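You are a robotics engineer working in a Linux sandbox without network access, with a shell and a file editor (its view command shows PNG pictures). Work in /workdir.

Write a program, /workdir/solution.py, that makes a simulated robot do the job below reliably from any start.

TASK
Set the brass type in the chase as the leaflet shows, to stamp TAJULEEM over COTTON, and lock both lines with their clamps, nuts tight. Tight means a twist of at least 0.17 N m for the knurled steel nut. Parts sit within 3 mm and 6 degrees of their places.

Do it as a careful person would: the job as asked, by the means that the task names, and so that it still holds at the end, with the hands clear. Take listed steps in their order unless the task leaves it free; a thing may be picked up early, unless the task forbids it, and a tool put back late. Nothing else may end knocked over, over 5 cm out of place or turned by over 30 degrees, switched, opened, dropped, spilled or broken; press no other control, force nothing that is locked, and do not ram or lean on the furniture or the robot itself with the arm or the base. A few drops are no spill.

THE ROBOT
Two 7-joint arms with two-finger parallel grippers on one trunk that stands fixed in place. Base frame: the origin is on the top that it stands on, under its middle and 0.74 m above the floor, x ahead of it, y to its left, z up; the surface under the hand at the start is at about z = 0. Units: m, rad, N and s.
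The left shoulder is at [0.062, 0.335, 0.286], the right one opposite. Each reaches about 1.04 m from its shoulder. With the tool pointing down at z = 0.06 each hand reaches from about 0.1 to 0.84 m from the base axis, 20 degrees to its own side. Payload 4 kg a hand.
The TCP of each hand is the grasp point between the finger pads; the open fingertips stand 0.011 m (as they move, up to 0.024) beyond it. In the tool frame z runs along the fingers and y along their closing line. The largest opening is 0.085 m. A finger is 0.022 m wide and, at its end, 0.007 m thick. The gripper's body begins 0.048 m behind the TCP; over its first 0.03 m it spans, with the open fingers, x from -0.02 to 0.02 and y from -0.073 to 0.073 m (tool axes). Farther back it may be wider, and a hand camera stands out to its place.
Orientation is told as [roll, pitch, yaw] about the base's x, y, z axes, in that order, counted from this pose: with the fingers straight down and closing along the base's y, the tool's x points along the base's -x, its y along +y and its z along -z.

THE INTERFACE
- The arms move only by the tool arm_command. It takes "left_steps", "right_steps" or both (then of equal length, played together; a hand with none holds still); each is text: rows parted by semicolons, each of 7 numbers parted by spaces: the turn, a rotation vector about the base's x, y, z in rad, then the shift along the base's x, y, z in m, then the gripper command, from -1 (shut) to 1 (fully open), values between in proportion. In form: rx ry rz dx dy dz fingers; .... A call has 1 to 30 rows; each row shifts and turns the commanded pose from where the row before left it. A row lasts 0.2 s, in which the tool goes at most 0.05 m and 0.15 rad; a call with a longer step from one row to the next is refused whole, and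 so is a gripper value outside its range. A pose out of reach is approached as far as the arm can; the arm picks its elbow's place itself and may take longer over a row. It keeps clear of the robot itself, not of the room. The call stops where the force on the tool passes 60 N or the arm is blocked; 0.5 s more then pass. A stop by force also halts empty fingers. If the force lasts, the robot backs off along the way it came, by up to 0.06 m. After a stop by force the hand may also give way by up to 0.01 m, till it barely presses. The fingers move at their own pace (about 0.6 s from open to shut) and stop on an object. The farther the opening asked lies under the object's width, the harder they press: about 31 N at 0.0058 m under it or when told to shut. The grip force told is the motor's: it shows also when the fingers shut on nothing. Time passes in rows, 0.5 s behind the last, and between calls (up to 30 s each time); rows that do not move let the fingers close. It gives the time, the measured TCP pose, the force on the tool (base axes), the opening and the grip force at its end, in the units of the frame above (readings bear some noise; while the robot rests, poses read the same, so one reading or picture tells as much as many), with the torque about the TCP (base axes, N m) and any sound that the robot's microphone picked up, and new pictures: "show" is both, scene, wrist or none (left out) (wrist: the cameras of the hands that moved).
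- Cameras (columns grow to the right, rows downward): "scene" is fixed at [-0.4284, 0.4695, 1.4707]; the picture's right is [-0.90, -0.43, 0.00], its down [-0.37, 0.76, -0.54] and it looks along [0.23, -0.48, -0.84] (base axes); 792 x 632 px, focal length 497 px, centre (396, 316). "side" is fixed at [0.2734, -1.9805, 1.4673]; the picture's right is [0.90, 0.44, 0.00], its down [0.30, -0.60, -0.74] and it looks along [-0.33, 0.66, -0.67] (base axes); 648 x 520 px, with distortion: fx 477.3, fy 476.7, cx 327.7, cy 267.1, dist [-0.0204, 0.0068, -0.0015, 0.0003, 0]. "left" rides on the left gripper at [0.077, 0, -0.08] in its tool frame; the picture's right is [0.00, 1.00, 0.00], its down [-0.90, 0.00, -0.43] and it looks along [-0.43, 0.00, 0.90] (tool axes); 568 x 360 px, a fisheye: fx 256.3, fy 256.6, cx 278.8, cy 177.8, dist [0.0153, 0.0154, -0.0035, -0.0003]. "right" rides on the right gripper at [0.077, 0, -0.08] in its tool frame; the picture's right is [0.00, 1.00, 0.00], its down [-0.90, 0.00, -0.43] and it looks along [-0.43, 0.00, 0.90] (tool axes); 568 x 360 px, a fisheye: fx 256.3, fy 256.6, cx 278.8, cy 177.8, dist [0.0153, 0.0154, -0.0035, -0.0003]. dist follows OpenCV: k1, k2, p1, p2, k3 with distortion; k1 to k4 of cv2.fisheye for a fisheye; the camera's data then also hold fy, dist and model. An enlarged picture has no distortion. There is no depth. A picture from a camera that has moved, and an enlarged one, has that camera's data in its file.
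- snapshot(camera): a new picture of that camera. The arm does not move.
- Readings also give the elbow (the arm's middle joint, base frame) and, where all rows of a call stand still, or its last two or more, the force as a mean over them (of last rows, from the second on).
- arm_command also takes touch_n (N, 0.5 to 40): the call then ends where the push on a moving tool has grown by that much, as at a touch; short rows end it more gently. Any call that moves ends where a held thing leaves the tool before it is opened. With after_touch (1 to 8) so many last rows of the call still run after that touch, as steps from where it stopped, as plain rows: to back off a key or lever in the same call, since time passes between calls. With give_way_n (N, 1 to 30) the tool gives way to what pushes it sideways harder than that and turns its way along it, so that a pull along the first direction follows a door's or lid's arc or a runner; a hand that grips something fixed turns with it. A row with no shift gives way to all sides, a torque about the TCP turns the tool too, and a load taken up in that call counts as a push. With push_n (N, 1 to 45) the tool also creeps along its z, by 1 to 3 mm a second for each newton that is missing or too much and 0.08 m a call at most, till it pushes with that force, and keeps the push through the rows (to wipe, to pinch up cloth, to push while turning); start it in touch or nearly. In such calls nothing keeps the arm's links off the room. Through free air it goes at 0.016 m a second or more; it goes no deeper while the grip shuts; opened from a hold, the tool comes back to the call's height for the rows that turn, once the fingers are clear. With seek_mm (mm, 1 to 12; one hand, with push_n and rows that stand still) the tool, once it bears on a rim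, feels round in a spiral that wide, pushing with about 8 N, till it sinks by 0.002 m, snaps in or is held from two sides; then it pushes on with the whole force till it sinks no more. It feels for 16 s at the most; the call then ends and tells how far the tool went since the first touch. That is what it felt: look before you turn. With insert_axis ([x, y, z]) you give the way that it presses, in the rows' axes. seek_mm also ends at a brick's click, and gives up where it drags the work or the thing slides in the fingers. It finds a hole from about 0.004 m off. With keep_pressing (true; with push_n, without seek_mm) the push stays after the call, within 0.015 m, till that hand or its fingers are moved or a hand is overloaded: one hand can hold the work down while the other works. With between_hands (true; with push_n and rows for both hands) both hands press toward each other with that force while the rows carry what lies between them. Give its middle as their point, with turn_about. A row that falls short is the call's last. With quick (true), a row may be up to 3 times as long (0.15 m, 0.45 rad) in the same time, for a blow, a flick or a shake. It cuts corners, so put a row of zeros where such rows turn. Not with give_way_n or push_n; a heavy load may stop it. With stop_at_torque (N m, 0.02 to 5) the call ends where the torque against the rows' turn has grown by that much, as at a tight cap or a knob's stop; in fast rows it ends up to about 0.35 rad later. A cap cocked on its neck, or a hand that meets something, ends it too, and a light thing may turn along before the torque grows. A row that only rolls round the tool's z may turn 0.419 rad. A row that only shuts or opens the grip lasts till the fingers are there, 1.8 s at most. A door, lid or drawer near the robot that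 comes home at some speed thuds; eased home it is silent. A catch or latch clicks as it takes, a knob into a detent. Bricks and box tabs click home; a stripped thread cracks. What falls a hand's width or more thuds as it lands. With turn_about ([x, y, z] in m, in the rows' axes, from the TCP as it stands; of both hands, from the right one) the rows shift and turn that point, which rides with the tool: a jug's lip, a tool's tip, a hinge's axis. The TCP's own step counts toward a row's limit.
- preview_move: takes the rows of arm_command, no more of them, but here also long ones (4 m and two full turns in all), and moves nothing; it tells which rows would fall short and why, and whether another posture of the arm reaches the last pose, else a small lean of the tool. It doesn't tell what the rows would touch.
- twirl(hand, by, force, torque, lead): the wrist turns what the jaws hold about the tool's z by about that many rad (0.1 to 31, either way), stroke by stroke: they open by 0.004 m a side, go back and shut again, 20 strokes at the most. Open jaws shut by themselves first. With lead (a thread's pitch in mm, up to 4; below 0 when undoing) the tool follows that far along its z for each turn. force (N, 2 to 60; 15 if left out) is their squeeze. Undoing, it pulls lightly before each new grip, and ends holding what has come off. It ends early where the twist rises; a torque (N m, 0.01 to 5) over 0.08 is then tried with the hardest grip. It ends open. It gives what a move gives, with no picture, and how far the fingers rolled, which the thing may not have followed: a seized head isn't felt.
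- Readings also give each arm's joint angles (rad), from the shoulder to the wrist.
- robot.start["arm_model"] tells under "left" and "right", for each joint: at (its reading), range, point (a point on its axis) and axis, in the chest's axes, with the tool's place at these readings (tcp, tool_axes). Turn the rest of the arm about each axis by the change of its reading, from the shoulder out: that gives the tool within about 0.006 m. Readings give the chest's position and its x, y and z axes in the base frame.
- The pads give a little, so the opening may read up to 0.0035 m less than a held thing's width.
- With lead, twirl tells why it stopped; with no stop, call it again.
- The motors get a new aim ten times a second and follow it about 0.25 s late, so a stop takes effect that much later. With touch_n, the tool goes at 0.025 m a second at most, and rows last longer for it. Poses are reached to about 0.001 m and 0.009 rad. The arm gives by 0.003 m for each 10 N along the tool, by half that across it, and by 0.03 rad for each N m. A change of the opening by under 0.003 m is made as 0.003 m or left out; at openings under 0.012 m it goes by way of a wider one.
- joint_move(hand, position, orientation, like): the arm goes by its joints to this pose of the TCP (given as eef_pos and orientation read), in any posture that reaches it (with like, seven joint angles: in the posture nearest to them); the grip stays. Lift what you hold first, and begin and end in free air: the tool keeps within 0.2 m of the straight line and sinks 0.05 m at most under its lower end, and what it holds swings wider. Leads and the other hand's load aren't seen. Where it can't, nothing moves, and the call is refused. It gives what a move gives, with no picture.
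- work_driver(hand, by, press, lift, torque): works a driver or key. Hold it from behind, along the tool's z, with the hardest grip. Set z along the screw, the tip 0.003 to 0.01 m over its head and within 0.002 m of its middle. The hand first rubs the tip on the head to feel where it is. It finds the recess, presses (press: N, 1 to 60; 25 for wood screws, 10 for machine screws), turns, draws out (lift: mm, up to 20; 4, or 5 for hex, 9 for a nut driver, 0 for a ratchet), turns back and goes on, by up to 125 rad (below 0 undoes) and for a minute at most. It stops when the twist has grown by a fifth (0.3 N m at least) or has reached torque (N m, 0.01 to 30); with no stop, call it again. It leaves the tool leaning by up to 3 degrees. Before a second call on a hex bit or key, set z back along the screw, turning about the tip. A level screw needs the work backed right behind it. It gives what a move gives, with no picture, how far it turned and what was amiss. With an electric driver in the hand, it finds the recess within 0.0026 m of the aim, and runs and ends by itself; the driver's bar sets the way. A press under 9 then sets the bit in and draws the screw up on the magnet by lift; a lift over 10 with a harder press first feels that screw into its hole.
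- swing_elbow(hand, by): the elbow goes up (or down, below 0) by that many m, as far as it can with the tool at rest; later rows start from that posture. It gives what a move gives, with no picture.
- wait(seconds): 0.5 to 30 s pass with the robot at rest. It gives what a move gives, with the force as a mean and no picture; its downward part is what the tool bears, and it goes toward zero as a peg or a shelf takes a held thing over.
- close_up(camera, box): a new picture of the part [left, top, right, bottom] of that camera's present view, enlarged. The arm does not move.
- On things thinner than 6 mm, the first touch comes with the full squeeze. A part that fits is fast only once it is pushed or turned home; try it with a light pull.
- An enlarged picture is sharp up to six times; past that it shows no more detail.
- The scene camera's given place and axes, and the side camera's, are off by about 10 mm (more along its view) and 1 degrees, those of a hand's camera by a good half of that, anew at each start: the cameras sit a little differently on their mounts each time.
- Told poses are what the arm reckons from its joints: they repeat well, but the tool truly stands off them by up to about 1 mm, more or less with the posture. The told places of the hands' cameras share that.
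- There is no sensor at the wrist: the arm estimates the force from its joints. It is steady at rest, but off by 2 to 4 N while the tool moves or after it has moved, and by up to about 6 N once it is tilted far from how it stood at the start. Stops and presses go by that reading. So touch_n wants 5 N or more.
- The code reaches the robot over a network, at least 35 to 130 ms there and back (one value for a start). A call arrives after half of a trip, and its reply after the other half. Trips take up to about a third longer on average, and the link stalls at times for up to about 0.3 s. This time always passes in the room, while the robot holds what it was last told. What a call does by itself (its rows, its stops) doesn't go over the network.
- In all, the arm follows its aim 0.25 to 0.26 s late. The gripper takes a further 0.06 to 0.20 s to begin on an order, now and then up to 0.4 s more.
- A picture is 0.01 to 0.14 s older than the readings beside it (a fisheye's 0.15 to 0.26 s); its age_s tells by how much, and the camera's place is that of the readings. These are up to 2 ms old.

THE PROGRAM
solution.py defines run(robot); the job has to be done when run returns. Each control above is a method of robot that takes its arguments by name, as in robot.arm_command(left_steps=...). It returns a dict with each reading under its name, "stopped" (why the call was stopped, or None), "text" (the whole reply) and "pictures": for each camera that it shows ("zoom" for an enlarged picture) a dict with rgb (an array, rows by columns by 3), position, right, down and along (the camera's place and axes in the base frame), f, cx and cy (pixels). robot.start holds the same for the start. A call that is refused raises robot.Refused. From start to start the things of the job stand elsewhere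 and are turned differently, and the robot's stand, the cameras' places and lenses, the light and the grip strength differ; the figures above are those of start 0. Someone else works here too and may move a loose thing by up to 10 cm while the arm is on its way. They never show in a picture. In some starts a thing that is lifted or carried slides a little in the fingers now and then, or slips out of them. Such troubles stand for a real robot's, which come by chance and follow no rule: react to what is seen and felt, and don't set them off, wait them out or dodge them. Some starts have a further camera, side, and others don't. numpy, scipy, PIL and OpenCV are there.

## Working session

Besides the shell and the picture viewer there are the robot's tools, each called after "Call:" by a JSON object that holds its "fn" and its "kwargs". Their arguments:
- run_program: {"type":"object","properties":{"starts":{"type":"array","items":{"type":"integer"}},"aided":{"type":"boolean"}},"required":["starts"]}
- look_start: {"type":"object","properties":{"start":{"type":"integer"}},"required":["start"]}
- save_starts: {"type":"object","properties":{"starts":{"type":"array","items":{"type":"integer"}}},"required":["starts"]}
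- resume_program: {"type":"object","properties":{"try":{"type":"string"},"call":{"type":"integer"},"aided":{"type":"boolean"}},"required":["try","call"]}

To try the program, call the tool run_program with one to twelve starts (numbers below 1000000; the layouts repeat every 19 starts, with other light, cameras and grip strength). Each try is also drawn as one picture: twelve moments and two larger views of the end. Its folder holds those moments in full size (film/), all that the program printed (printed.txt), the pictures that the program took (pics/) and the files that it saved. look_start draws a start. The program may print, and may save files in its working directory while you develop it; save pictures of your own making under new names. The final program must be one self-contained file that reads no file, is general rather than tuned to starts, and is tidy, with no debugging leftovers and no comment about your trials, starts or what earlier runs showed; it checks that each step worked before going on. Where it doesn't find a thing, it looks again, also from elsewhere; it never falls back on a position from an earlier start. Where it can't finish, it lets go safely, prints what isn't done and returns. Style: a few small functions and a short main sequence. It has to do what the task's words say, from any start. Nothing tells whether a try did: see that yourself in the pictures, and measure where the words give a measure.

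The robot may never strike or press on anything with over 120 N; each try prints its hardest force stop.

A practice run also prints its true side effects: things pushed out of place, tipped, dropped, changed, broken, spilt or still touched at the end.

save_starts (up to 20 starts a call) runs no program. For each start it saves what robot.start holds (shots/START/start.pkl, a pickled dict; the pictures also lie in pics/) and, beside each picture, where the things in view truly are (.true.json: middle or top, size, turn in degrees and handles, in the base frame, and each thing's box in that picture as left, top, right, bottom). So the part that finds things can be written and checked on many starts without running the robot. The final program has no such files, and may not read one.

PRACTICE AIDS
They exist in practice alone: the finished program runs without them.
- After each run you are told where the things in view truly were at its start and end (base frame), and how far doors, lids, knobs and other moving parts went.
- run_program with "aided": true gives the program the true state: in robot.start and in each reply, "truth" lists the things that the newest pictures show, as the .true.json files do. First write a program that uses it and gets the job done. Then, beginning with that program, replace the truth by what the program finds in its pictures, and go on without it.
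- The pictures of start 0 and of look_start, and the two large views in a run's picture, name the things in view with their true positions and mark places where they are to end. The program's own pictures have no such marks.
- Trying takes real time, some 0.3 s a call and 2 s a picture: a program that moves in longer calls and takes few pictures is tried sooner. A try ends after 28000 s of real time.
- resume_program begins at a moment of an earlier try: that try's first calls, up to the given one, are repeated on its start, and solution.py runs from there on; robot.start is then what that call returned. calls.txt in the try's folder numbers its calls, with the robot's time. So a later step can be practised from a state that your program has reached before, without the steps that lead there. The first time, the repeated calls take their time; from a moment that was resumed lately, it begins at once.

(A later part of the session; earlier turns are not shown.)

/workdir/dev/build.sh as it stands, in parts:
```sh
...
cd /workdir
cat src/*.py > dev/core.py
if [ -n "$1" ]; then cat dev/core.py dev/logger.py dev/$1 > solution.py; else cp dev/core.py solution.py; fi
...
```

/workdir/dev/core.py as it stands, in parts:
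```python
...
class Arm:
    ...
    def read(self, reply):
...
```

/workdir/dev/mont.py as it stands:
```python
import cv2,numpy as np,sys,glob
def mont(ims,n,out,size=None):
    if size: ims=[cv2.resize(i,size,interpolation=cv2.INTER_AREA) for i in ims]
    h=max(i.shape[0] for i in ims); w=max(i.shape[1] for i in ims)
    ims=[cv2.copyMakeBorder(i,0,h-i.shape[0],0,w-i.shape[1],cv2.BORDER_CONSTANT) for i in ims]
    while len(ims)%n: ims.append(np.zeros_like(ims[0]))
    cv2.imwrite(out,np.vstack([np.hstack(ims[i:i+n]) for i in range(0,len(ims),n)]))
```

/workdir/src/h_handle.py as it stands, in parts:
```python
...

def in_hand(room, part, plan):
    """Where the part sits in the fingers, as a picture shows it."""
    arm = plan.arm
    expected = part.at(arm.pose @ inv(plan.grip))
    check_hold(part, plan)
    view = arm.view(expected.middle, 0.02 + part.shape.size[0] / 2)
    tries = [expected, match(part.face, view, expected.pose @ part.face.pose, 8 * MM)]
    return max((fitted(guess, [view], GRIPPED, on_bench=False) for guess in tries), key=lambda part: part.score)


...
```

View /workdir/m1.png

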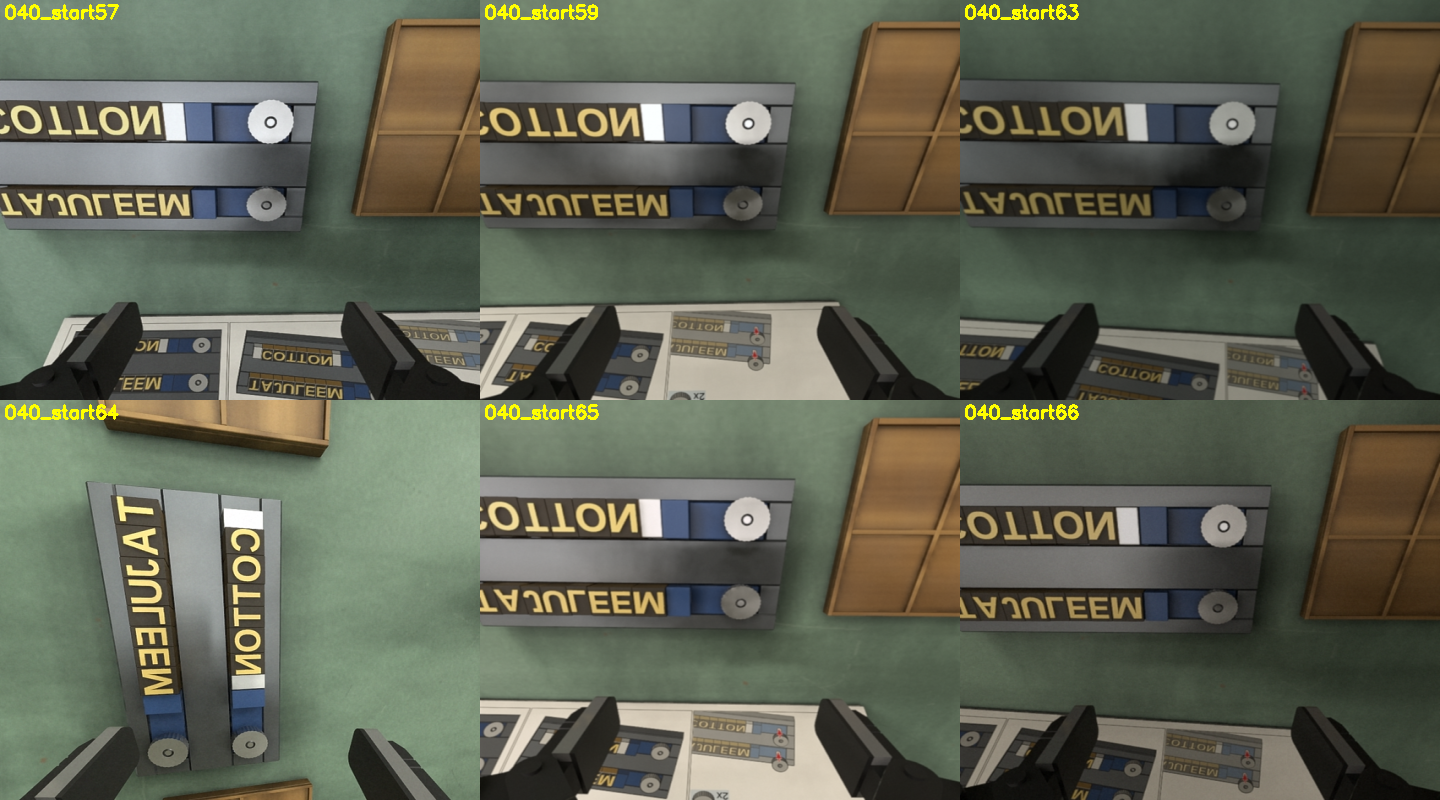

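```bash
cd /workdir; cat dev/ends.py; for s in 57 59 63 64 65 66; do echo $s; grep twists runs/040_start$s/printed.txt | awk '{print}' | tail -2 | cut -c1-150; done; ls runs/040_start57 runs/040_start57/film
```

```text
# last close pictures of the chase, for some runs
import sys,glob,json; sys.path.insert(0,'/workdir/dev')
import cv2,numpy as np
from mont import mont
ims=[]
for run in sys.argv[1:]:
    fs=sorted(glob.glob(f'/workdir/runs/{run}/pics/*.png'),key=lambda f:int(f.split('/')[-1].split('_')[0]))
    big=[f for f in fs[-12:] if 'zoom' in f]
    f=big[-2]; im=cv2.resize(cv2.imread(f),(480,400),interpolation=cv2.INTER_AREA); cv2.putText(im,run,(4,18),0,.6,(0,255,255),2); ims.append(im)
mont(ims,2 if len(ims)<=4 else 3,'/workdir/m1.png')
57
  twists -0.11 [ 0.45  0.34  0.29  0.28  0.15 -0.04  0.2   0.18  0.19  0.51] [31. 38. 41. 41. 41. 38. 38. 31. 28. 31.]
  twists -0.09 [0.11 0.06 0.   0.14 0.27 0.36 0.37 0.19 0.25 0.15] [41. 38. 31. 28. 31. 38. 38. 41. 41. 41.]
59
  twists 0.1 [ 0.27  0.23  0.06  0.12  0.04  0.04 -0.14 -0.02  0.18  0.09] [33. 35. 40. 40. 40. 35. 35. 33. 28. 33.]
  twists 0.05 [ 0.   -0.04 -0.09 -0.05  0.6   0.25  0.26  0.2   0.12 -0.06] [40. 35. 33. 28. 33. 35. 35. 40. 40. 40.]
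63
  twists -0.16 [0.42 0.32 0.24 0.17 0.35 0.62 0.58 0.57 0.5  0.32] [40. 36. 36. 31. 28. 31. 36. 36. 40. 40.]
  twists -0.19 [0.58 0.61 0.59 0.51 0.41 0.39 0.29 0.1  0.31 0.65] [28. 31. 36. 40. 40. 40. 36. 31. 28. 28.]
64
  twists -0.06 [0.46 0.28 0.33 0.21 0.49 0.72 0.74 0.5  0.5  0.49] [39. 39. 36. 32. 32. 29. 32. 36. 39. 39.]
  twists -0.0 [0.06 0.4  0.5  0.56 0.55 0.47 0.42 0.38 0.39 0.23] [32. 29. 32. 36. 39. 39. 39. 36. 36. 32.]
65
  twists -0.11 [ 0.82  0.65  0.52  0.33  0.41  0.28  0.25 -0.02  0.25  0.55] [30. 38. 38. 41. 41. 38. 38. 30. 27. 30.]
  twists -0.03 [0.17 0.19 0.15 0.21 0.43 0.51 0.47 0.49 0.28 0.11] [41. 38. 30. 27. 30. 38. 38. 41. 41. 41.]
66
  twists 0.11 [0.2  0.41 0.26 0.16 0.04 0.16 0.27 0.29 0.4  0.39] [40. 40. 40. 37. 37. 30. 27. 30. 37. 37.]
  twists 0.11 [0.18 0.18 0.03 0.17 0.34 0.27 0.2  0.35 0.08 0.19] [40. 37. 37. 30. 27. 30. 37. 40. 40. 40.]
runs/040_start57:
calls.txt
film
film.png
log.pkl
pics
printed.txt
solution.py

runs/040_start57/film:
00_0s.png
01_41s.png
02_100s.png
03_164s.png
04_224s.png
05_312s.png
06_492s.png
07_683s.png
08_843s.png
09_988s.png
10_1221s.png
11_1405s.png
```

```bash
cd /workdir; cat > dev/final.sh <<'EOF'
#!/bin/bash
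cd /workdir; cat src/*.py > dev/core.py
python3 - <<'PY'
import re
s=''.join(l for l in open('dev/core.py') if '# DEV' not in l)
s=re.sub(r'\n{4,}','\n\n\n',s)
open('solution.py','w').write(s)
PY
python3 -m py_compile solution.py && wc -l solution.py
EOF
chmod +x dev/final.sh; dev/final.sh; python3 -m pyflakes solution.py 2>&1 | head; python3 -m pycodestyle --max-line-length=130 solution.py 2>&1 | head; awk 'length>125{print FILENAME": "FNR": "length}' solution.py; grep -n -E "print|open\(|DEV|note" solution.py; python3 - <<'EOF'
import ast,collections
t=ast.parse(open('/workdir/solution.py').read())
names=collections.Counter()
for n in ast.walk(t):
    if isinstance(n,ast.Name) and isinstance(n.ctx,ast.Load): names[n.id]+=1
    if isinstance(n,ast.Attribute) and isinstance(n.ctx,ast.Load): names[n.attr]+=1
for n in ast.walk(t):
    if isinstance(n,(ast.FunctionDef,ast.ClassDef)) and not names[n.name] and not n.name.startswith('__'): print('unused def',n.name)
    if isinstance(n,(ast.Name,)) and isinstance(n.ctx,ast.Store) and not names[n.id]: print('unused',n.id,n.lineno)
    if isinstance(n,ast.Attribute) and isinstance(n.ctx,ast.Store) and not names[n.attr]: print('unused attr',n.attr,n.lineno)
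for f in ast.walk(t):
    if isinstance(f,ast.FunctionDef):
        loads={n.id for n in ast.walk(f) if isinstance(n,ast.Name) and isinstance(n.ctx,ast.Load)}
        st={n.id for n in ast.walk(f) if isinstance(n,ast.Name) and isinstance(n.ctx,ast.Store)}|{a.arg for a in f.args.args}
        u=st-loads-{'_','self'}
        if u: print(f.name,u)
EOF
```

```text
1721 solution.py
python3.13: No module named pyflakes
python3.13: No module named pycodestyle
1649:            print('Trying again:', trouble)
1685:        print('Trying again:', trouble)
1718:        print('Out of place: ' + ', '.join(slot.name for slot in wrong) if wrong else 'Both lines are locked.')
1720:        print(f'Stopped, as {reason}. Not done:', ', '.join(slot.name for slot in room.empty_slots()))
unused def run
unused _ 1530
unused _ 365
unused _ 373
unused _ 544
unused _ 779
unused _ 949
unused _ 1085
unused _ 1415
unused _ 599
unused _ 599
unused _ 623
unused _ 623
unused _ 1025
unused _ 1025
unused _ 452
unused _ 453
unused _ 453
unused _ 538
in_hand {'room'}
```

```bash
cd /workdir; sed -i 's/in_hand(room, part, plan)/in_hand(part, plan)/' src/h_handle.py; grep -n "in_hand" src/*.py; dev/final.sh; md5sum solution.py; cp solution.py dev/final_v1.py
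```

```text
src/h_handle.py:204:def in_hand(part, plan):
src/h_handle.py:274:        held = in_hand(part, plan)
src/h_handle.py:335:        if target.height(arm) < top - 1.2 and (part.name == 'nut' or in_hand(part, plan).pose[2, 2] > 0.998):
1721 solution.py
f4761d267f8ea0dccf9187f3ac7d719e  solution.py
```

Call:
{"fn": "run_program", "kwargs": {"starts": [10,11,12,13,14,15]}}

```text
start 10: the program ran to its end; ended at 2030 s after 1412 calls; force stops 0; side effects: none; picture: runs/041_start10/film.png
truly, at the start (base frame, m): brass t letter middle [0.433, 0.124, 0.012], turned -170.0 degrees; brass a letter middle [0.458, -0.276, 0.012], turned -57.0 degrees; brass j letter middle [0.47, 0.36, 0.012], turned -1.0 degrees; brass u letter middle [0.088, -0.094, 0.012], turned 26.0 degrees; brass l letter middle [0.195, 0.167, 0.012], turned -71.0 degrees; brass e letter middle [0.112, -0.2, 0.012], turned -112.0 degrees; brass e letter middle [0.321, -0.139, 0.02], turned 112.0 degrees; brass m letter middle [0.21, 0.086, 0.012], turned -90.0 degrees; blue wedge clamp middle [0.109, 0.21, 0.01], turned -72.0 degrees; blank spacer middle [0.349, 0.403, 0.018], turned -55.0 degrees; brass c letter middle [0.235, 0.347, 0.012], turned -171.0 degrees; brass o letter middle [0.251, -0.143, 0.012], turned -110.0 degrees; brass t letter middle [0.235, 0.471, 0.012], turned 4.0 degrees; brass t letter middle [0.234, 0.205, 0.012], turned 11.0 degrees; brass o letter middle [0.458, 0.178, 0.012], turned 32.0 degrees; brass n letter middle [0.313, -0.184, 0.02], turned 109.0 degrees
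truly, at the end (base frame, m): brass t letter middle [0.329, 0.044, 0.02], turned -90.0 degrees; brass a letter middle [0.381, 0.016, 0.02], turned -90.0 degrees; brass j letter middle [0.381, 0.03, 0.02], turned -90.0 degrees; brass u letter middle [0.381, 0.043, 0.02], turned -90.0 degrees; brass l letter middle [0.381, 0.057, 0.02], turned -90.0 degrees; brass e letter middle [0.381, 0.083, 0.02], turned -90.0 degrees; brass e letter middle [0.381, 0.07, 0.02], turned -90.0 degrees; brass m letter middle [0.381, 0.1, 0.02], turned -90.0 degrees; blue wedge clamp middle [0.329, 0.138, 0.018], turned -90.0 degrees; blank spacer middle [0.329, 0.104, 0.018], turned 90.0 degrees; brass c letter middle [0.329, 0.012, 0.02], turned -90.0 degrees; brass o letter middle [0.329, 0.074, 0.02], turned -90.0 degrees; brass t letter middle [0.329, 0.058, 0.02], turned -90.0 degrees; brass t letter middle [0.381, 0.001, 0.02], turned -90.0 degrees; brass o letter middle [0.329, 0.028, 0.02], turned -90.0 degrees; brass n letter middle [0.329, 0.09, 0.02], turned 90.0 degrees
Trying again: the fingers are empty
Trying again: the fingers are empty
Trying again: the fingers are empty
Both lines are locked.

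start 11: the program ran to its end; ended at 1661 s after 1184 calls; force stops 0; side effects: none; picture: runs/041_start11/film.png
truly, at the start (base frame, m): brass t letter middle [0.473, -0.271, 0.012], turned -85.0 degrees; brass a letter middle [0.439, -0.138, 0.012], turned 66.0 degrees; brass j letter middle [0.436, 0.04, 0.012], turned 43.0 degrees; brass u letter middle [0.46, -0.189, 0.012], turned -92.0 degrees; brass l letter middle [0.288, 0.326, 0.012], turned -124.0 degrees; brass e letter middle [0.26, -0.226, 0.012], turned -173.0 degrees; brass e letter middle [0.47, -0.443, 0.012], turned 54.0 degrees; brass m letter middle [0.212, -0.03, 0.012], turned -117.0 degrees; blue wedge clamp middle [0.115, -0.061, 0.01], turned 122.0 degrees; blank spacer middle [0.2, 0.175, 0.01], turned -37.0 degrees; brass c letter middle [0.466, -0.048, 0.012], turned 148.0 degrees; brass o letter middle [0.253, -0.498, 0.012], turned 2.0 degrees; brass t letter middle [0.22, 0.08, 0.012], turned 92.0 degrees; brass t letter middle [0.449, -0.372, 0.012], turned -85.0 degrees; brass o letter middle [0.161, 0.131, 0.012], turned -146.0 degrees; brass n letter middle [0.176, -0.14, 0.012], turned -79.0 degrees
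truly, at the end (base frame, m): brass t letter middle [0.382, -0.2, 0.02], turned -90.0 degrees; brass a letter middle [0.382, -0.184, 0.02], turned -90.0 degrees; brass j letter middle [0.382, -0.17, 0.02], turned -90.0 degrees; brass u letter middle [0.382, -0.157, 0.02], turned -90.0 degrees; brass l letter middle [0.382, -0.143, 0.02], turned -90.0 degrees; brass e letter middle [0.382, -0.13, 0.02], turned -90.0 degrees; brass e letter middle [0.382, -0.117, 0.02], turned -90.0 degrees; brass m letter middle [0.382, -0.101, 0.02], turned -91.0 degrees; blue wedge clamp middle [0.331, -0.062, 0.018], turned -91.0 degrees; blank spacer middle [0.33, -0.096, 0.018], turned -90.0 degrees; brass c letter middle [0.329, -0.187, 0.02], turned -90.0 degrees; brass o letter middle [0.33, -0.126, 0.02], turned 90.0 degrees; brass t letter middle [0.33, -0.156, 0.02], turned -90.0 degrees; brass t letter middle [0.33, -0.142, 0.02], turned -90.0 degrees; brass o letter middle [0.33, -0.171, 0.02], turned 90.0 degrees; brass n letter middle [0.33, -0.11, 0.02], turned -90.0 degrees
Trying again: the fingers are empty
Trying again: the fingers are empty
Both lines are locked.

start 12: the program ran to its end; ended at 2080 s after 1417 calls; force stops 0; side effects: none; picture: runs/041_start12/film.png
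truly, at the start (base frame, m): brass t letter middle [0.357, -0.094, 0.02], turned 80.0 degrees; brass a letter middle [0.31, -0.09, 0.02], turned -48.0 degrees; brass j letter middle [0.098, 0.267, 0.012], turned 96.0 degrees; brass u letter middle [0.306, -0.035, 0.02], turned -131.0 degrees; brass l letter middle [0.264, 0.172, 0.012], turned 71.0 degrees; brass e letter middle [0.152, 0.128, 0.012], turned 65.0 degrees; brass e letter middle [0.353, -0.138, 0.02], turned 36.0 degrees; brass m letter middle [0.298, 0.342, 0.02], turned 94.0 degrees; blue wedge clamp middle [0.204, 0.071, 0.01], turned 143.0 degrees; blank spacer middle [0.461, 0.055, 0.01], turned -23.0 degrees; brass c letter middle [0.231, 0.447, 0.012], turned -2.0 degrees; brass o letter middle [0.196, -0.123, 0.012], turned -146.0 degrees; brass t letter middle [0.446, 0.622, 0.012], turned 90.0 degrees; brass t letter middle [0.163, 0.2, 0.012], turned 131.0 degrees; brass o letter middle [0.457, 0.488, 0.012], turned -79.0 degrees; brass n letter middle [0.445, 0.116, 0.012], turned -111.0 degrees
truly, at the end (base frame, m): brass t letter middle [0.329, 0.145, 0.02], turned -91.0 degrees; brass a letter middle [0.381, 0.117, 0.02], turned -91.0 degrees; brass j letter middle [0.381, 0.131, 0.02], turned -91.0 degrees; brass u letter middle [0.381, 0.144, 0.02], turned -91.0 degrees; brass l letter middle [0.381, 0.158, 0.02], turned -91.0 degrees; brass e letter middle [0.381, 0.185, 0.02], turned -91.0 degrees; brass e letter middle [0.381, 0.171, 0.02], turned -91.0 degrees; brass m letter middle [0.382, 0.201, 0.02], turned -91.0 degrees; blue wedge clamp middle [0.382, 0.239, 0.018], turned -91.0 degrees; blank spacer middle [0.329, 0.101, 0.018], turned -91.0 degrees; brass c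 letter middle [0.329, 0.114, 0.02], turned -91.0 degrees; brass o letter middle [0.33, 0.175, 0.02], turned 89.0 degrees; brass t letter middle [0.381, 0.102, 0.02], turned -91.0 degrees; brass t letter middle [0.33, 0.159, 0.02], turned -91.0 degrees; brass o letter middle [0.329, 0.13, 0.02], turned -91.0 degrees; brass n letter middle [0.33, 0.192, 0.02], turned -91.0 degrees
Trying again: the fingers are empty
Trying again: the fingers are empty
Trying again: the fingers are empty
Trying again: the left hand did not get there
Trying again: the fingers are empty
Both lines are locked.

start 13: the program ran to its end; ended at 2433 s after 1411 calls; force stops 0; side effects: none; picture: runs/041_start13/film.png
truly, at the start (base frame, m): brass t letter middle [0.191, 0.001, 0.012], turned -66.0 degrees; brass a letter middle [0.237, 0.264, 0.012], turned 41.0 degrees; brass j letter middle [0.38, 0.332, 0.02], turned -45.0 degrees; brass u letter middle [0.193, -0.178, 0.012], turned 8.0 degrees; brass l letter middle [0.451, 0.439, 0.012], turned 163.0 degrees; brass e letter middle [0.213, -0.08, 0.012], turned -127.0 degrees; brass e letter middle [0.232, -0.001, 0.012], turned 4.0 degrees; brass m letter middle [0.484, 0.545, 0.012], turned 53.0 degrees; blue wedge clamp middle [0.19, 0.23, 0.01], turned 84.0 degrees; blank spacer middle [0.254, 0.207, 0.01], turned -149.0 degrees; brass c letter middle [0.187, 0.462, 0.012], turned 156.0 degrees; brass o letter middle [0.338, -0.187, 0.009], turned 6.0 degrees; brass t letter middle [0.275, 0.58, 0.012], turned 15.0 degrees; brass t letter middle [0.1, 0.009, 0.012], turned 135.0 degrees; brass o letter middle [0.438, 0.294, 0.012], turned 19.0 degrees; brass n letter middle [0.16, 0.094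, 0.012], turned -166.0 degrees
truly, at the end (base frame, m): brass t letter middle [0.329, 0.158, 0.02], turned -90.0 degrees; brass a letter middle [0.381, 0.116, 0.02], turned -90.0 degrees; brass j letter middle [0.381, 0.13, 0.02], turned -90.0 degrees; brass u letter middle [0.381, 0.143, 0.02], turned -90.0 degrees; brass l letter middle [0.381, 0.157, 0.02], turned -90.0 degrees; brass e letter middle [0.381, 0.17, 0.02], turned -90.0 degrees; brass e letter middle [0.381, 0.183, 0.02], turned -90.0 degrees; brass m letter middle [0.381, 0.2, 0.02], turned -90.0 degrees; blue wedge clamp middle [0.381, 0.238, 0.018], turned -90.0 degrees; blank spacer middle [0.329, 0.099, 0.018], turned -90.0 degrees; brass c letter middle [0.329, 0.112, 0.02], turned -90.0 degrees; brass o letter middle [0.329, 0.174, 0.02], turned 90.0 degrees; brass t letter middle [0.381, 0.101, 0.02], turned -90.0 degrees; brass t letter middle [0.329, 0.144, 0.02], turned -90.0 degrees; brass o letter middle [0.329, 0.128, 0.02], turned -90.0 degrees; brass n letter middle [0.329, 0.19, 0.02], turned -90.0 degrees
Trying again: the fingers met something beside the clamp
Trying again: the fingers met something beside the clamp
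Trying again: the fingers met something beside the clamp
Trying again: the fingers met something beside the clamp
Trying again: the fingers met something beside the clamp
Trying again: the fingers met something beside the clamp
Trying again: the fingers met something beside the clamp
Trying again: the fingers met something beside the clamp
Trying again: the fingers met something beside the clamp
Trying again: the fingers met something beside the clamp
Trying again: the fingers met something beside the clamp
Trying again: the fingers met something beside the clamp
Trying again: the fingers met something beside the clamp
Trying again: the fingers met something beside the clamp
Trying again: the fingers met something beside the clamp
Trying again: the fingers met something beside the clamp
Stopped, as the clamp could not be set. Not done: clamp, nut, nut

start 14: the program ran to its end; ended at 103 s after 57 calls; force stops 0; side effects: none; picture: runs/041_start14/film.png
truly, at the start (base frame, m): brass t letter middle [0.461, 0.099, 0.012], turned 22.0 degrees; brass a letter middle [0.374, 0.091, 0.012], turned 48.0 degrees; brass j letter middle [0.008, 0.133, 0.012], turned -144.0 degrees; brass u letter middle [0.266, -0.133, 0.012], turned 5.0 degrees; brass l letter middle [0.063, 0.034, 0.021], turned -159.0 degrees; brass e letter middle [0.526, -0.13, 0.012], turned -18.0 degrees; brass e letter middle [0.634, 0.014, 0.02], turned 80.0 degrees; brass m letter middle [0.277, 0.103, 0.012], turned 10.0 degrees; blue wedge clamp middle [0.279, -0.266, 0.01], turned 152.0 degrees; blank spacer middle [0.228, 0.093, 0.01], turned -140.0 degrees; brass c letter middle [0.115, -0.142, 0.012], turned -112.0 degrees; brass o letter middle [0.52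, 0.106, 0.012], turned -76.0 degrees; brass t letter middle [0.043, -0.209, 0.012], turned 151.0 degrees; brass t letter middle [0.635, -0.251, 0.012], turned -27.0 degrees; brass o letter middle [0.217, -0.107, 0.012], turned -63.0 degrees; brass n letter middle [0.655, -0.101, 0.011], turned -167.0 degrees
truly, at the end (base frame, m): brass t letter middle [0.461, 0.099, 0.012], turned 22.0 degrees; brass a letter middle [0.374, 0.091, 0.012], turned 48.0 degrees; brass j letter middle [0.008, 0.133, 0.012], turned -144.0 degrees; brass u letter middle [0.266, -0.133, 0.012], turned 5.0 degrees; brass l letter middle [0.063, 0.034, 0.021], turned -159.0 degrees; brass e letter middle [0.526, -0.13, 0.012], turned -18.0 degrees; brass e letter middle [0.634, 0.014, 0.02], turned 80.0 degrees; brass m letter middle [0.277, 0.103, 0.012], turned 10.0 degrees; blue wedge clamp middle [0.279, -0.266, 0.01], turned 152.0 degrees; blank spacer middle [0.228, 0.093, 0.01], turned -140.0 degrees; brass c letter middle [0.115, -0.142, 0.012], turned -112.0 degrees; brass o letter middle [0.52, 0.106, 0.012], turned -76.0 degrees; brass t letter middle [0.043, -0.209, 0.012], turned 151.0 degrees; brass t letter middle [0.635, -0.251, 0.012], turned -27.0 degrees; brass o letter middle [0.217, -0.107, 0.012], turned -63.0 degrees; brass n letter middle [0.655, -0.101, 0.011], turned -167.0 degrees
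Stopped, as the chase could not be measured. Not done: T, A, J, U, L, E, E, M, spacer, C, O, T, T, O, N, spacer, clamp, clamp, nut, nut

start 15: the program ran to its end; ended at 1551 s after 1104 calls; force stops 0; side effects: none; picture: runs/041_start15/film.png
truly, at the start (base frame, m): brass t letter middle [0.745, -0.163, 0.012], turned 25.0 degrees; brass a letter middle [0.446, -0.256, 0.012], turned -84.0 degrees; brass j letter middle [0.173, -0.072, 0.023], turned 178.0 degrees; brass u letter middle [0.633, -0.147, 0.012], turned 26.0 degrees; brass l letter middle [0.331, -0.199, 0.012], turned 0.0 degrees; brass e letter middle [0.653, -0.106, 0.012], turned -17.0 degrees; brass e letter middle [0.723, 0.149, 0.012], turned -64.0 degrees; brass m letter middle [0.289, 0.102, 0.012], turned 74.0 degrees; blue wedge clamp middle [0.19, -0.139, 0.01], turned -71.0 degrees; blank spacer middle [0.248, -0.164, 0.01], turned 132.0 degrees; brass c letter middle [0.112, -0.069, 0.022], turned 155.0 degrees; brass o letter middle [0.467, -0.076, 0.012], turned -10.0 degrees; brass t letter middle [0.38, -0.106, 0.012], turned 24.0 degrees; brass t letter middle [0.407, -0.161, 0.012], turned -13.0 degrees; brass o letter middle [0.547, -0.097, 0.012], turned 60.0 degrees; brass n letter middle [0.46, 0.113, 0.012], turned -60.0 degrees
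truly, at the end (base frame, m): brass t letter middle [0.45, 0.032, 0.02], turned 0.0 degrees; brass a letter middle [0.435, 0.032, 0.02], turned 0.0 degrees; brass j letter middle [0.421, 0.032, 0.02], turned 0.0 degrees; brass u letter middle [0.407, 0.032, 0.02], turned 0.0 degrees; brass l letter middle [0.393, 0.032, 0.02], turned 0.0 degrees; brass e letter middle [0.38, 0.032, 0.02], turned 0.0 degrees; brass e letter middle [0.367, 0.032, 0.02], turned 0.0 degrees; brass m letter middle [0.351, 0.032, 0.02], turned 0.0 degrees; blue wedge clamp middle [0.313, 0.032, 0.018], turned -1.0 degrees; blank spacer middle [0.346, -0.02, 0.018], turned 180.0 degrees; brass c letter middle [0.438, -0.02, 0.02], turned 0.0 degrees; brass o letter middle [0.422, -0.02, 0.02], turned 0.0 degrees; brass t letter middle [0.406, -0.021, 0.02], turned 0.0 degrees; brass t letter middle [0.392, -0.02, 0.02], turned 0.0 degrees; brass o letter middle [0.377, -0.02, 0.02], turned 0.0 degrees; brass n letter middle [0.36, -0.02, 0.02], turned 0.0 degrees
Trying again: the C did not go in
Trying again: the fingers are empty
Both lines are locked.
```

```bash
cd /workdir; for d in runs/041_*; do echo "## $d"; sort $d/printed.txt | uniq -c; done; python3 dev/ends.py $(cd runs; ls -d 041_*)
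```

```text
## runs/041_start10
      1 Both lines are locked.
      3 Trying again: the fingers are empty
## runs/041_start11
      1 Both lines are locked.
      2 Trying again: the fingers are empty
## runs/041_start12
      1 Both lines are locked.
      4 Trying again: the fingers are empty
      1 Trying again: the left hand did not get there
## runs/041_start13
      1 Stopped, as the clamp could not be set. Not done: clamp, nut, nut
     16 Trying again: the fingers met something beside the clamp
## runs/041_start14
      1 Stopped, as the chase could not be measured. Not done: T, A, J, U, L, E, E, M, spacer, C, O, T, T, O, N, spacer, clamp, clamp, nut, nut
## runs/041_start15
      1 Both lines are locked.
      1 Trying again: the C did not go in
      1 Trying again: the fingers are empty
```

```bash
cd /workdir; ls runs/041_start14 runs/041_start14/pics; cat runs/041_start14/calls.txt | cut -c1-110 | head -60
```

```text
runs/041_start14:
calls.txt
film
film.png
pics
printed.txt
solution.py

runs/041_start14/pics:
000_left.json
000_left.png
000_right.json
000_right.png
000_scene.json
000_scene.png
000_side.json
000_side.png
001_left.json
001_left.png
002_right.json
002_right.png
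008_zoom.json
008_zoom.png
010_zoom.json
010_zoom.png
013_zoom.json
013_zoom.png
015_zoom.json
015_zoom.png
031_zoom.json
031_zoom.png
044_zoom.json
044_zoom.png
046_zoom.json
046_zoom.png
049_zoom.json
049_zoom.png
051_zoom.json
051_zoom.png
054_zoom.json
054_zoom.png
061_zoom.json
061_zoom.png
063_zoom.json
063_zoom.png
065_zoom.json
065_zoom.png
068_zoom.json
068_zoom.png
070_zoom.json
070_zoom.png
072_zoom.json
072_zoom.png
1 0.1 s snapshot
2 0.1 s snapshot
3 5.9 s arm_command
4 8.4 s joint_move
5 11.4 s arm_command
6 11.4 s close_up
7 14.2 s arm_command
8 14.3 s close_up
9 17.1 s arm_command
10 17.2 s close_up
11 20.0 s arm_command
12 20.0 s close_up
13 22.9 s arm_command
14 24.0 s arm_command
15 25.2 s arm_command
16 26.2 s arm_command
17 29.5 s arm_command
18 36.2 s joint_move
19 40.5 s arm_command
20 41.7 s arm_command
21 42.9 s arm_command
22 44.4 s arm_command
23 45.6 s arm_command
24 45.6 s close_up
25 52.0 s arm_command
26 55.5 s arm_command
27 56.4 s joint_move
28 59.4 s arm_command
29 60.3 s arm_command
30 63.2 s arm_command
31 64.0 s joint_move
32 68.2 s arm_command
33 69.3 s arm_command
34 69.4 s close_up
35 72.2 s arm_command
36 72.2 s close_up
37 75.1 s arm_command
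38 75.1 s close_up
39 77.9 s arm_command
40 78.0 s close_up
41 80.8 s arm_command
42 80.8 s close_up
43 85.8 s arm_command
44 86.9 s joint_move
45 91.4 s arm_command
46 92.5 s arm_command
47 92.6 s close_up
48 94.5 s arm_command
49 94.5 s close_up
50 96.3 s arm_command
51 96.4 s close_up
52 99.7 s arm_command
53 99.7 s close_up
54 101.5 s arm_command
55 101.6 s close_up
56 103.4 s arm_command
57 103.5 s close_up
```

View /workdir/runs/041_start14/film.png

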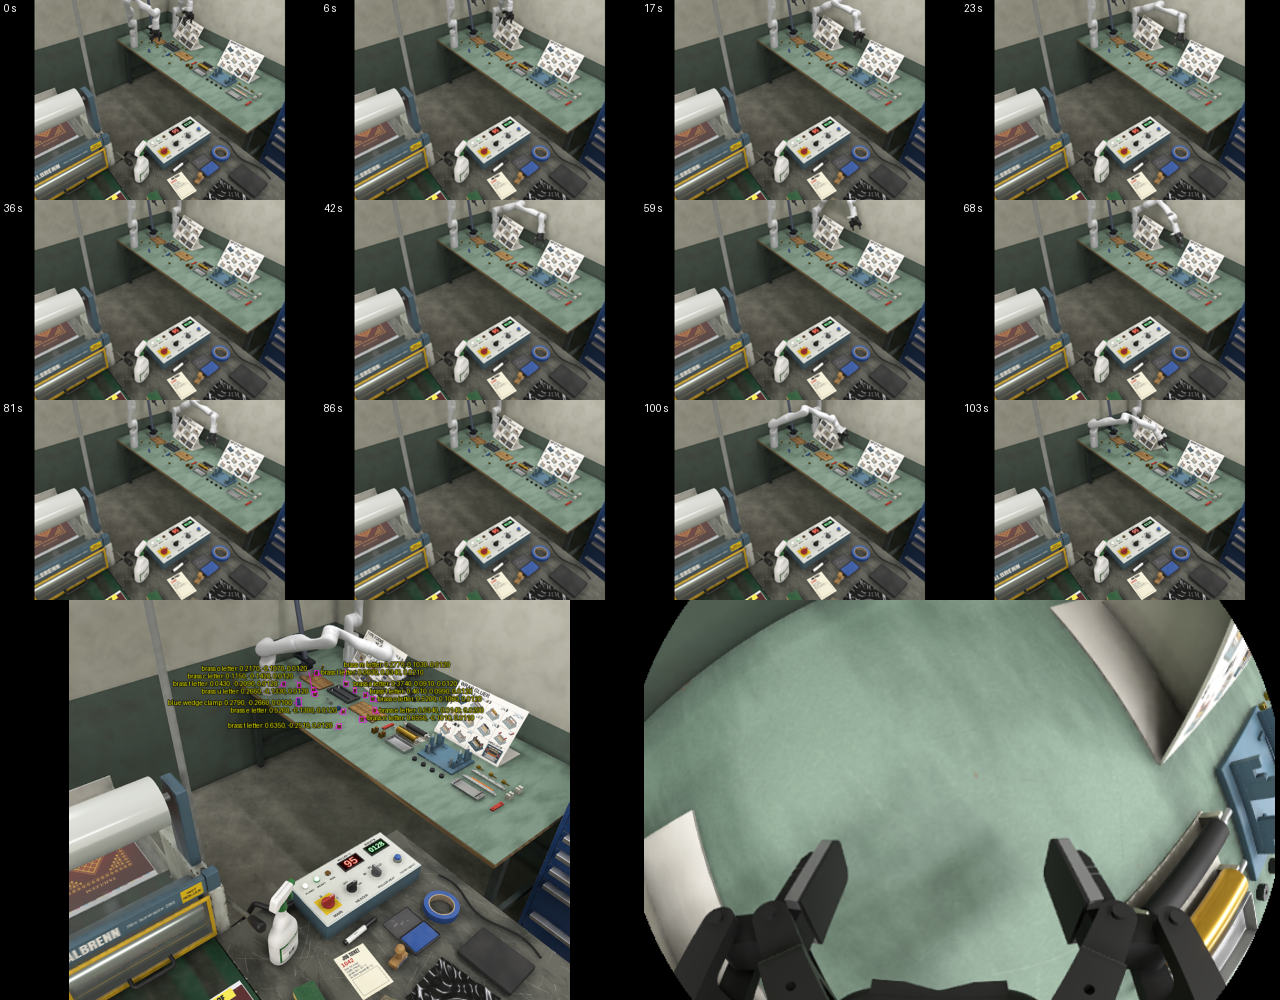

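View /workdir/m1.png

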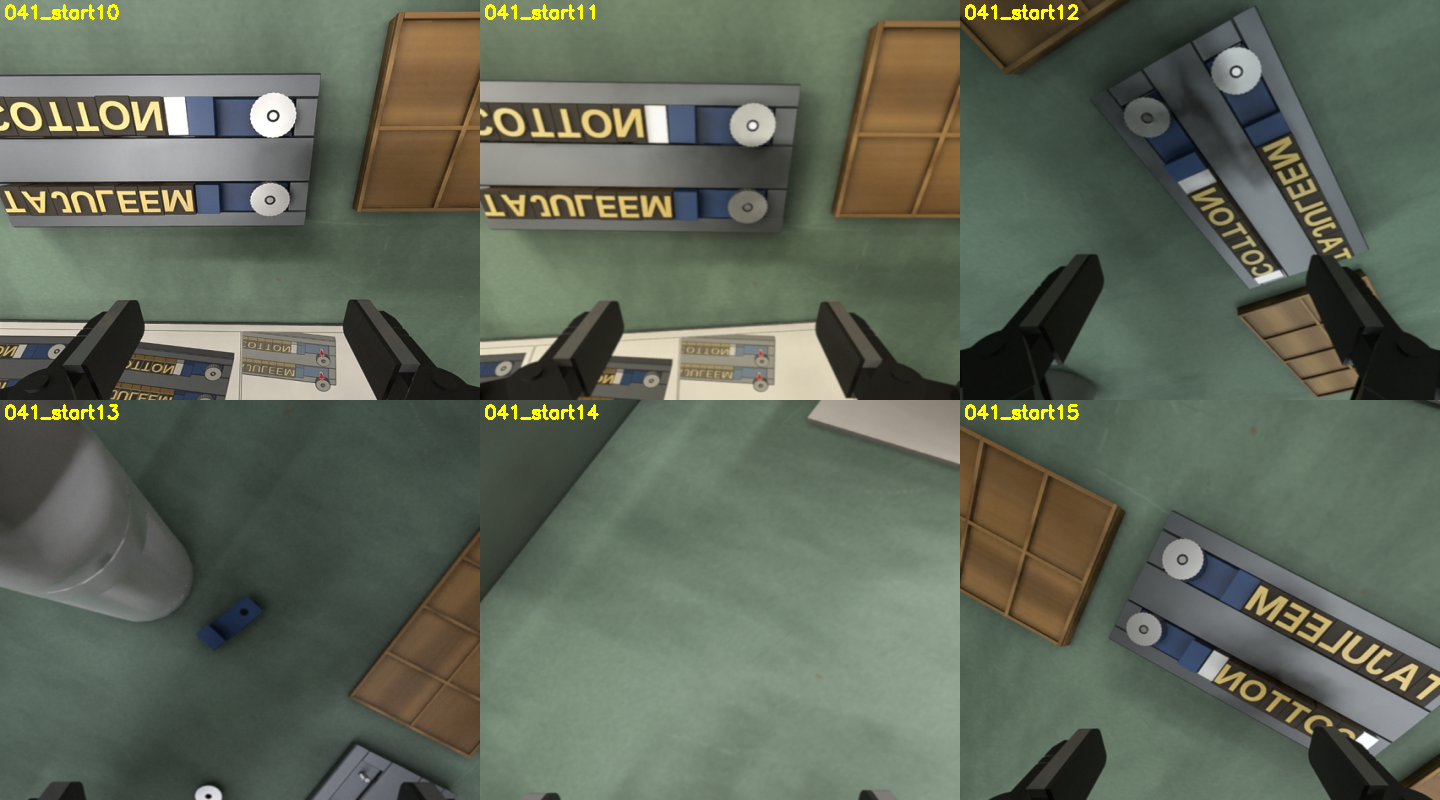

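```bash
cd /workdir; python3 - <<'EOF'
import sys; sys.path.insert(0,'dev')
import cv2
from mont import mont
ims=[cv2.resize(cv2.imread(f'runs/041_start{s}/pics/{n}.png'),(710,450)) for s in (14,15) for n in ('001_left','002_right')]
mont(ims,2,'m1.png')
EOF
grep -l "chase_in" dev/t*.py; ls shots | head -40; cat runs/041_start14/pics/001_left.json
```

```text
0
1
2
3
4
5
6
7
8
9
{"position": [0.4595, 0.0846, 0.4269], "right": [0.0021, 1.0, 0.0004], "down": [0.9024, -0.002, 0.431], "along": [0.431, -0.0006, -0.9024], "f": 256.3, "cx": 278.8, "cy": 177.8, "fy": 256.6, "dist": [0.0153, 0.0154, -0.0035, -0.0003], "model": "fisheye", "age_s": 0.191}
```

View /workdir/m1.png

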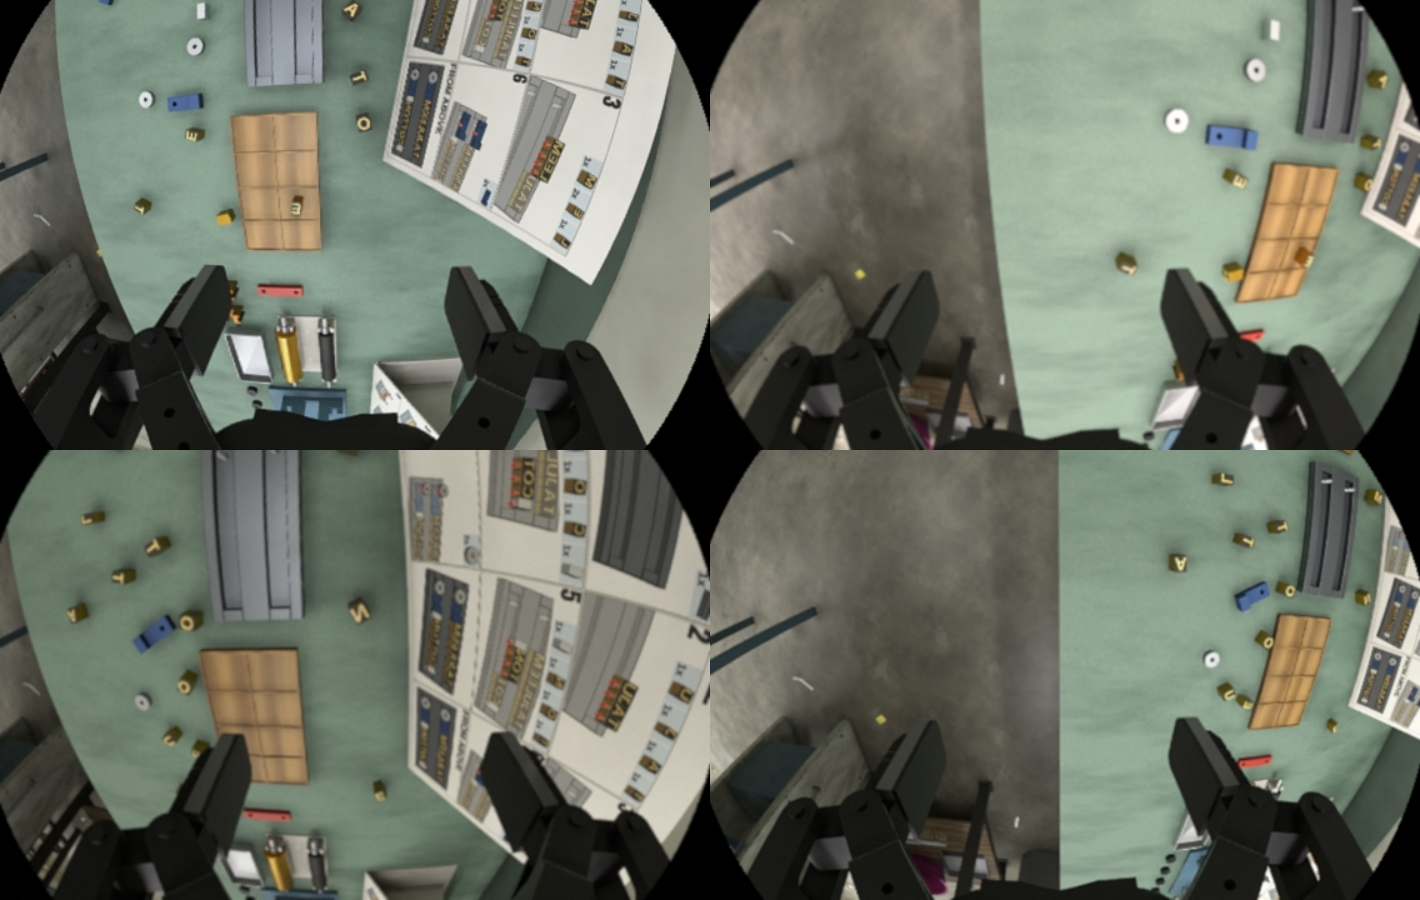

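Call:
{"fn": "save_starts", "kwargs": {"starts": [10,11,12,13,14,15,33,34,52,53]}}

```text
shots/10: start.pkl, pics/000_scene.true.json, pics/000_right.true.json, pics/000_left.true.json, pics/000_side.true.json
shots/11: start.pkl, pics/000_scene.true.json, pics/000_right.true.json, pics/000_left.true.json, pics/000_side.true.json
shots/12: start.pkl, pics/000_scene.true.json, pics/000_right.true.json, pics/000_left.true.json, pics/000_side.true.json
shots/13: start.pkl, pics/000_scene.true.json, pics/000_right.true.json, pics/000_left.true.json, pics/000_side.true.json
shots/14: start.pkl, pics/000_scene.true.json, pics/000_right.true.json, pics/000_left.true.json, pics/000_side.true.json
shots/15: start.pkl, pics/000_scene.true.json, pics/000_right.true.json, pics/000_left.true.json, pics/000_side.true.json
shots/33: start.pkl, pics/000_scene.true.json, pics/000_right.true.json, pics/000_left.true.json, pics/000_side.true.json
shots/34: start.pkl, pics/000_scene.true.json, pics/000_right.true.json, pics/000_left.true.json, pics/000_side.true.json
shots/52: start.pkl, pics/000_scene.true.json, pics/000_right.true.json, pics/000_left.true.json, pics/000_side.true.json
shots/53: start.pkl, pics/000_scene.true.json, pics/000_right.true.json, pics/000_left.true.json, pics/000_side.true.json
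```

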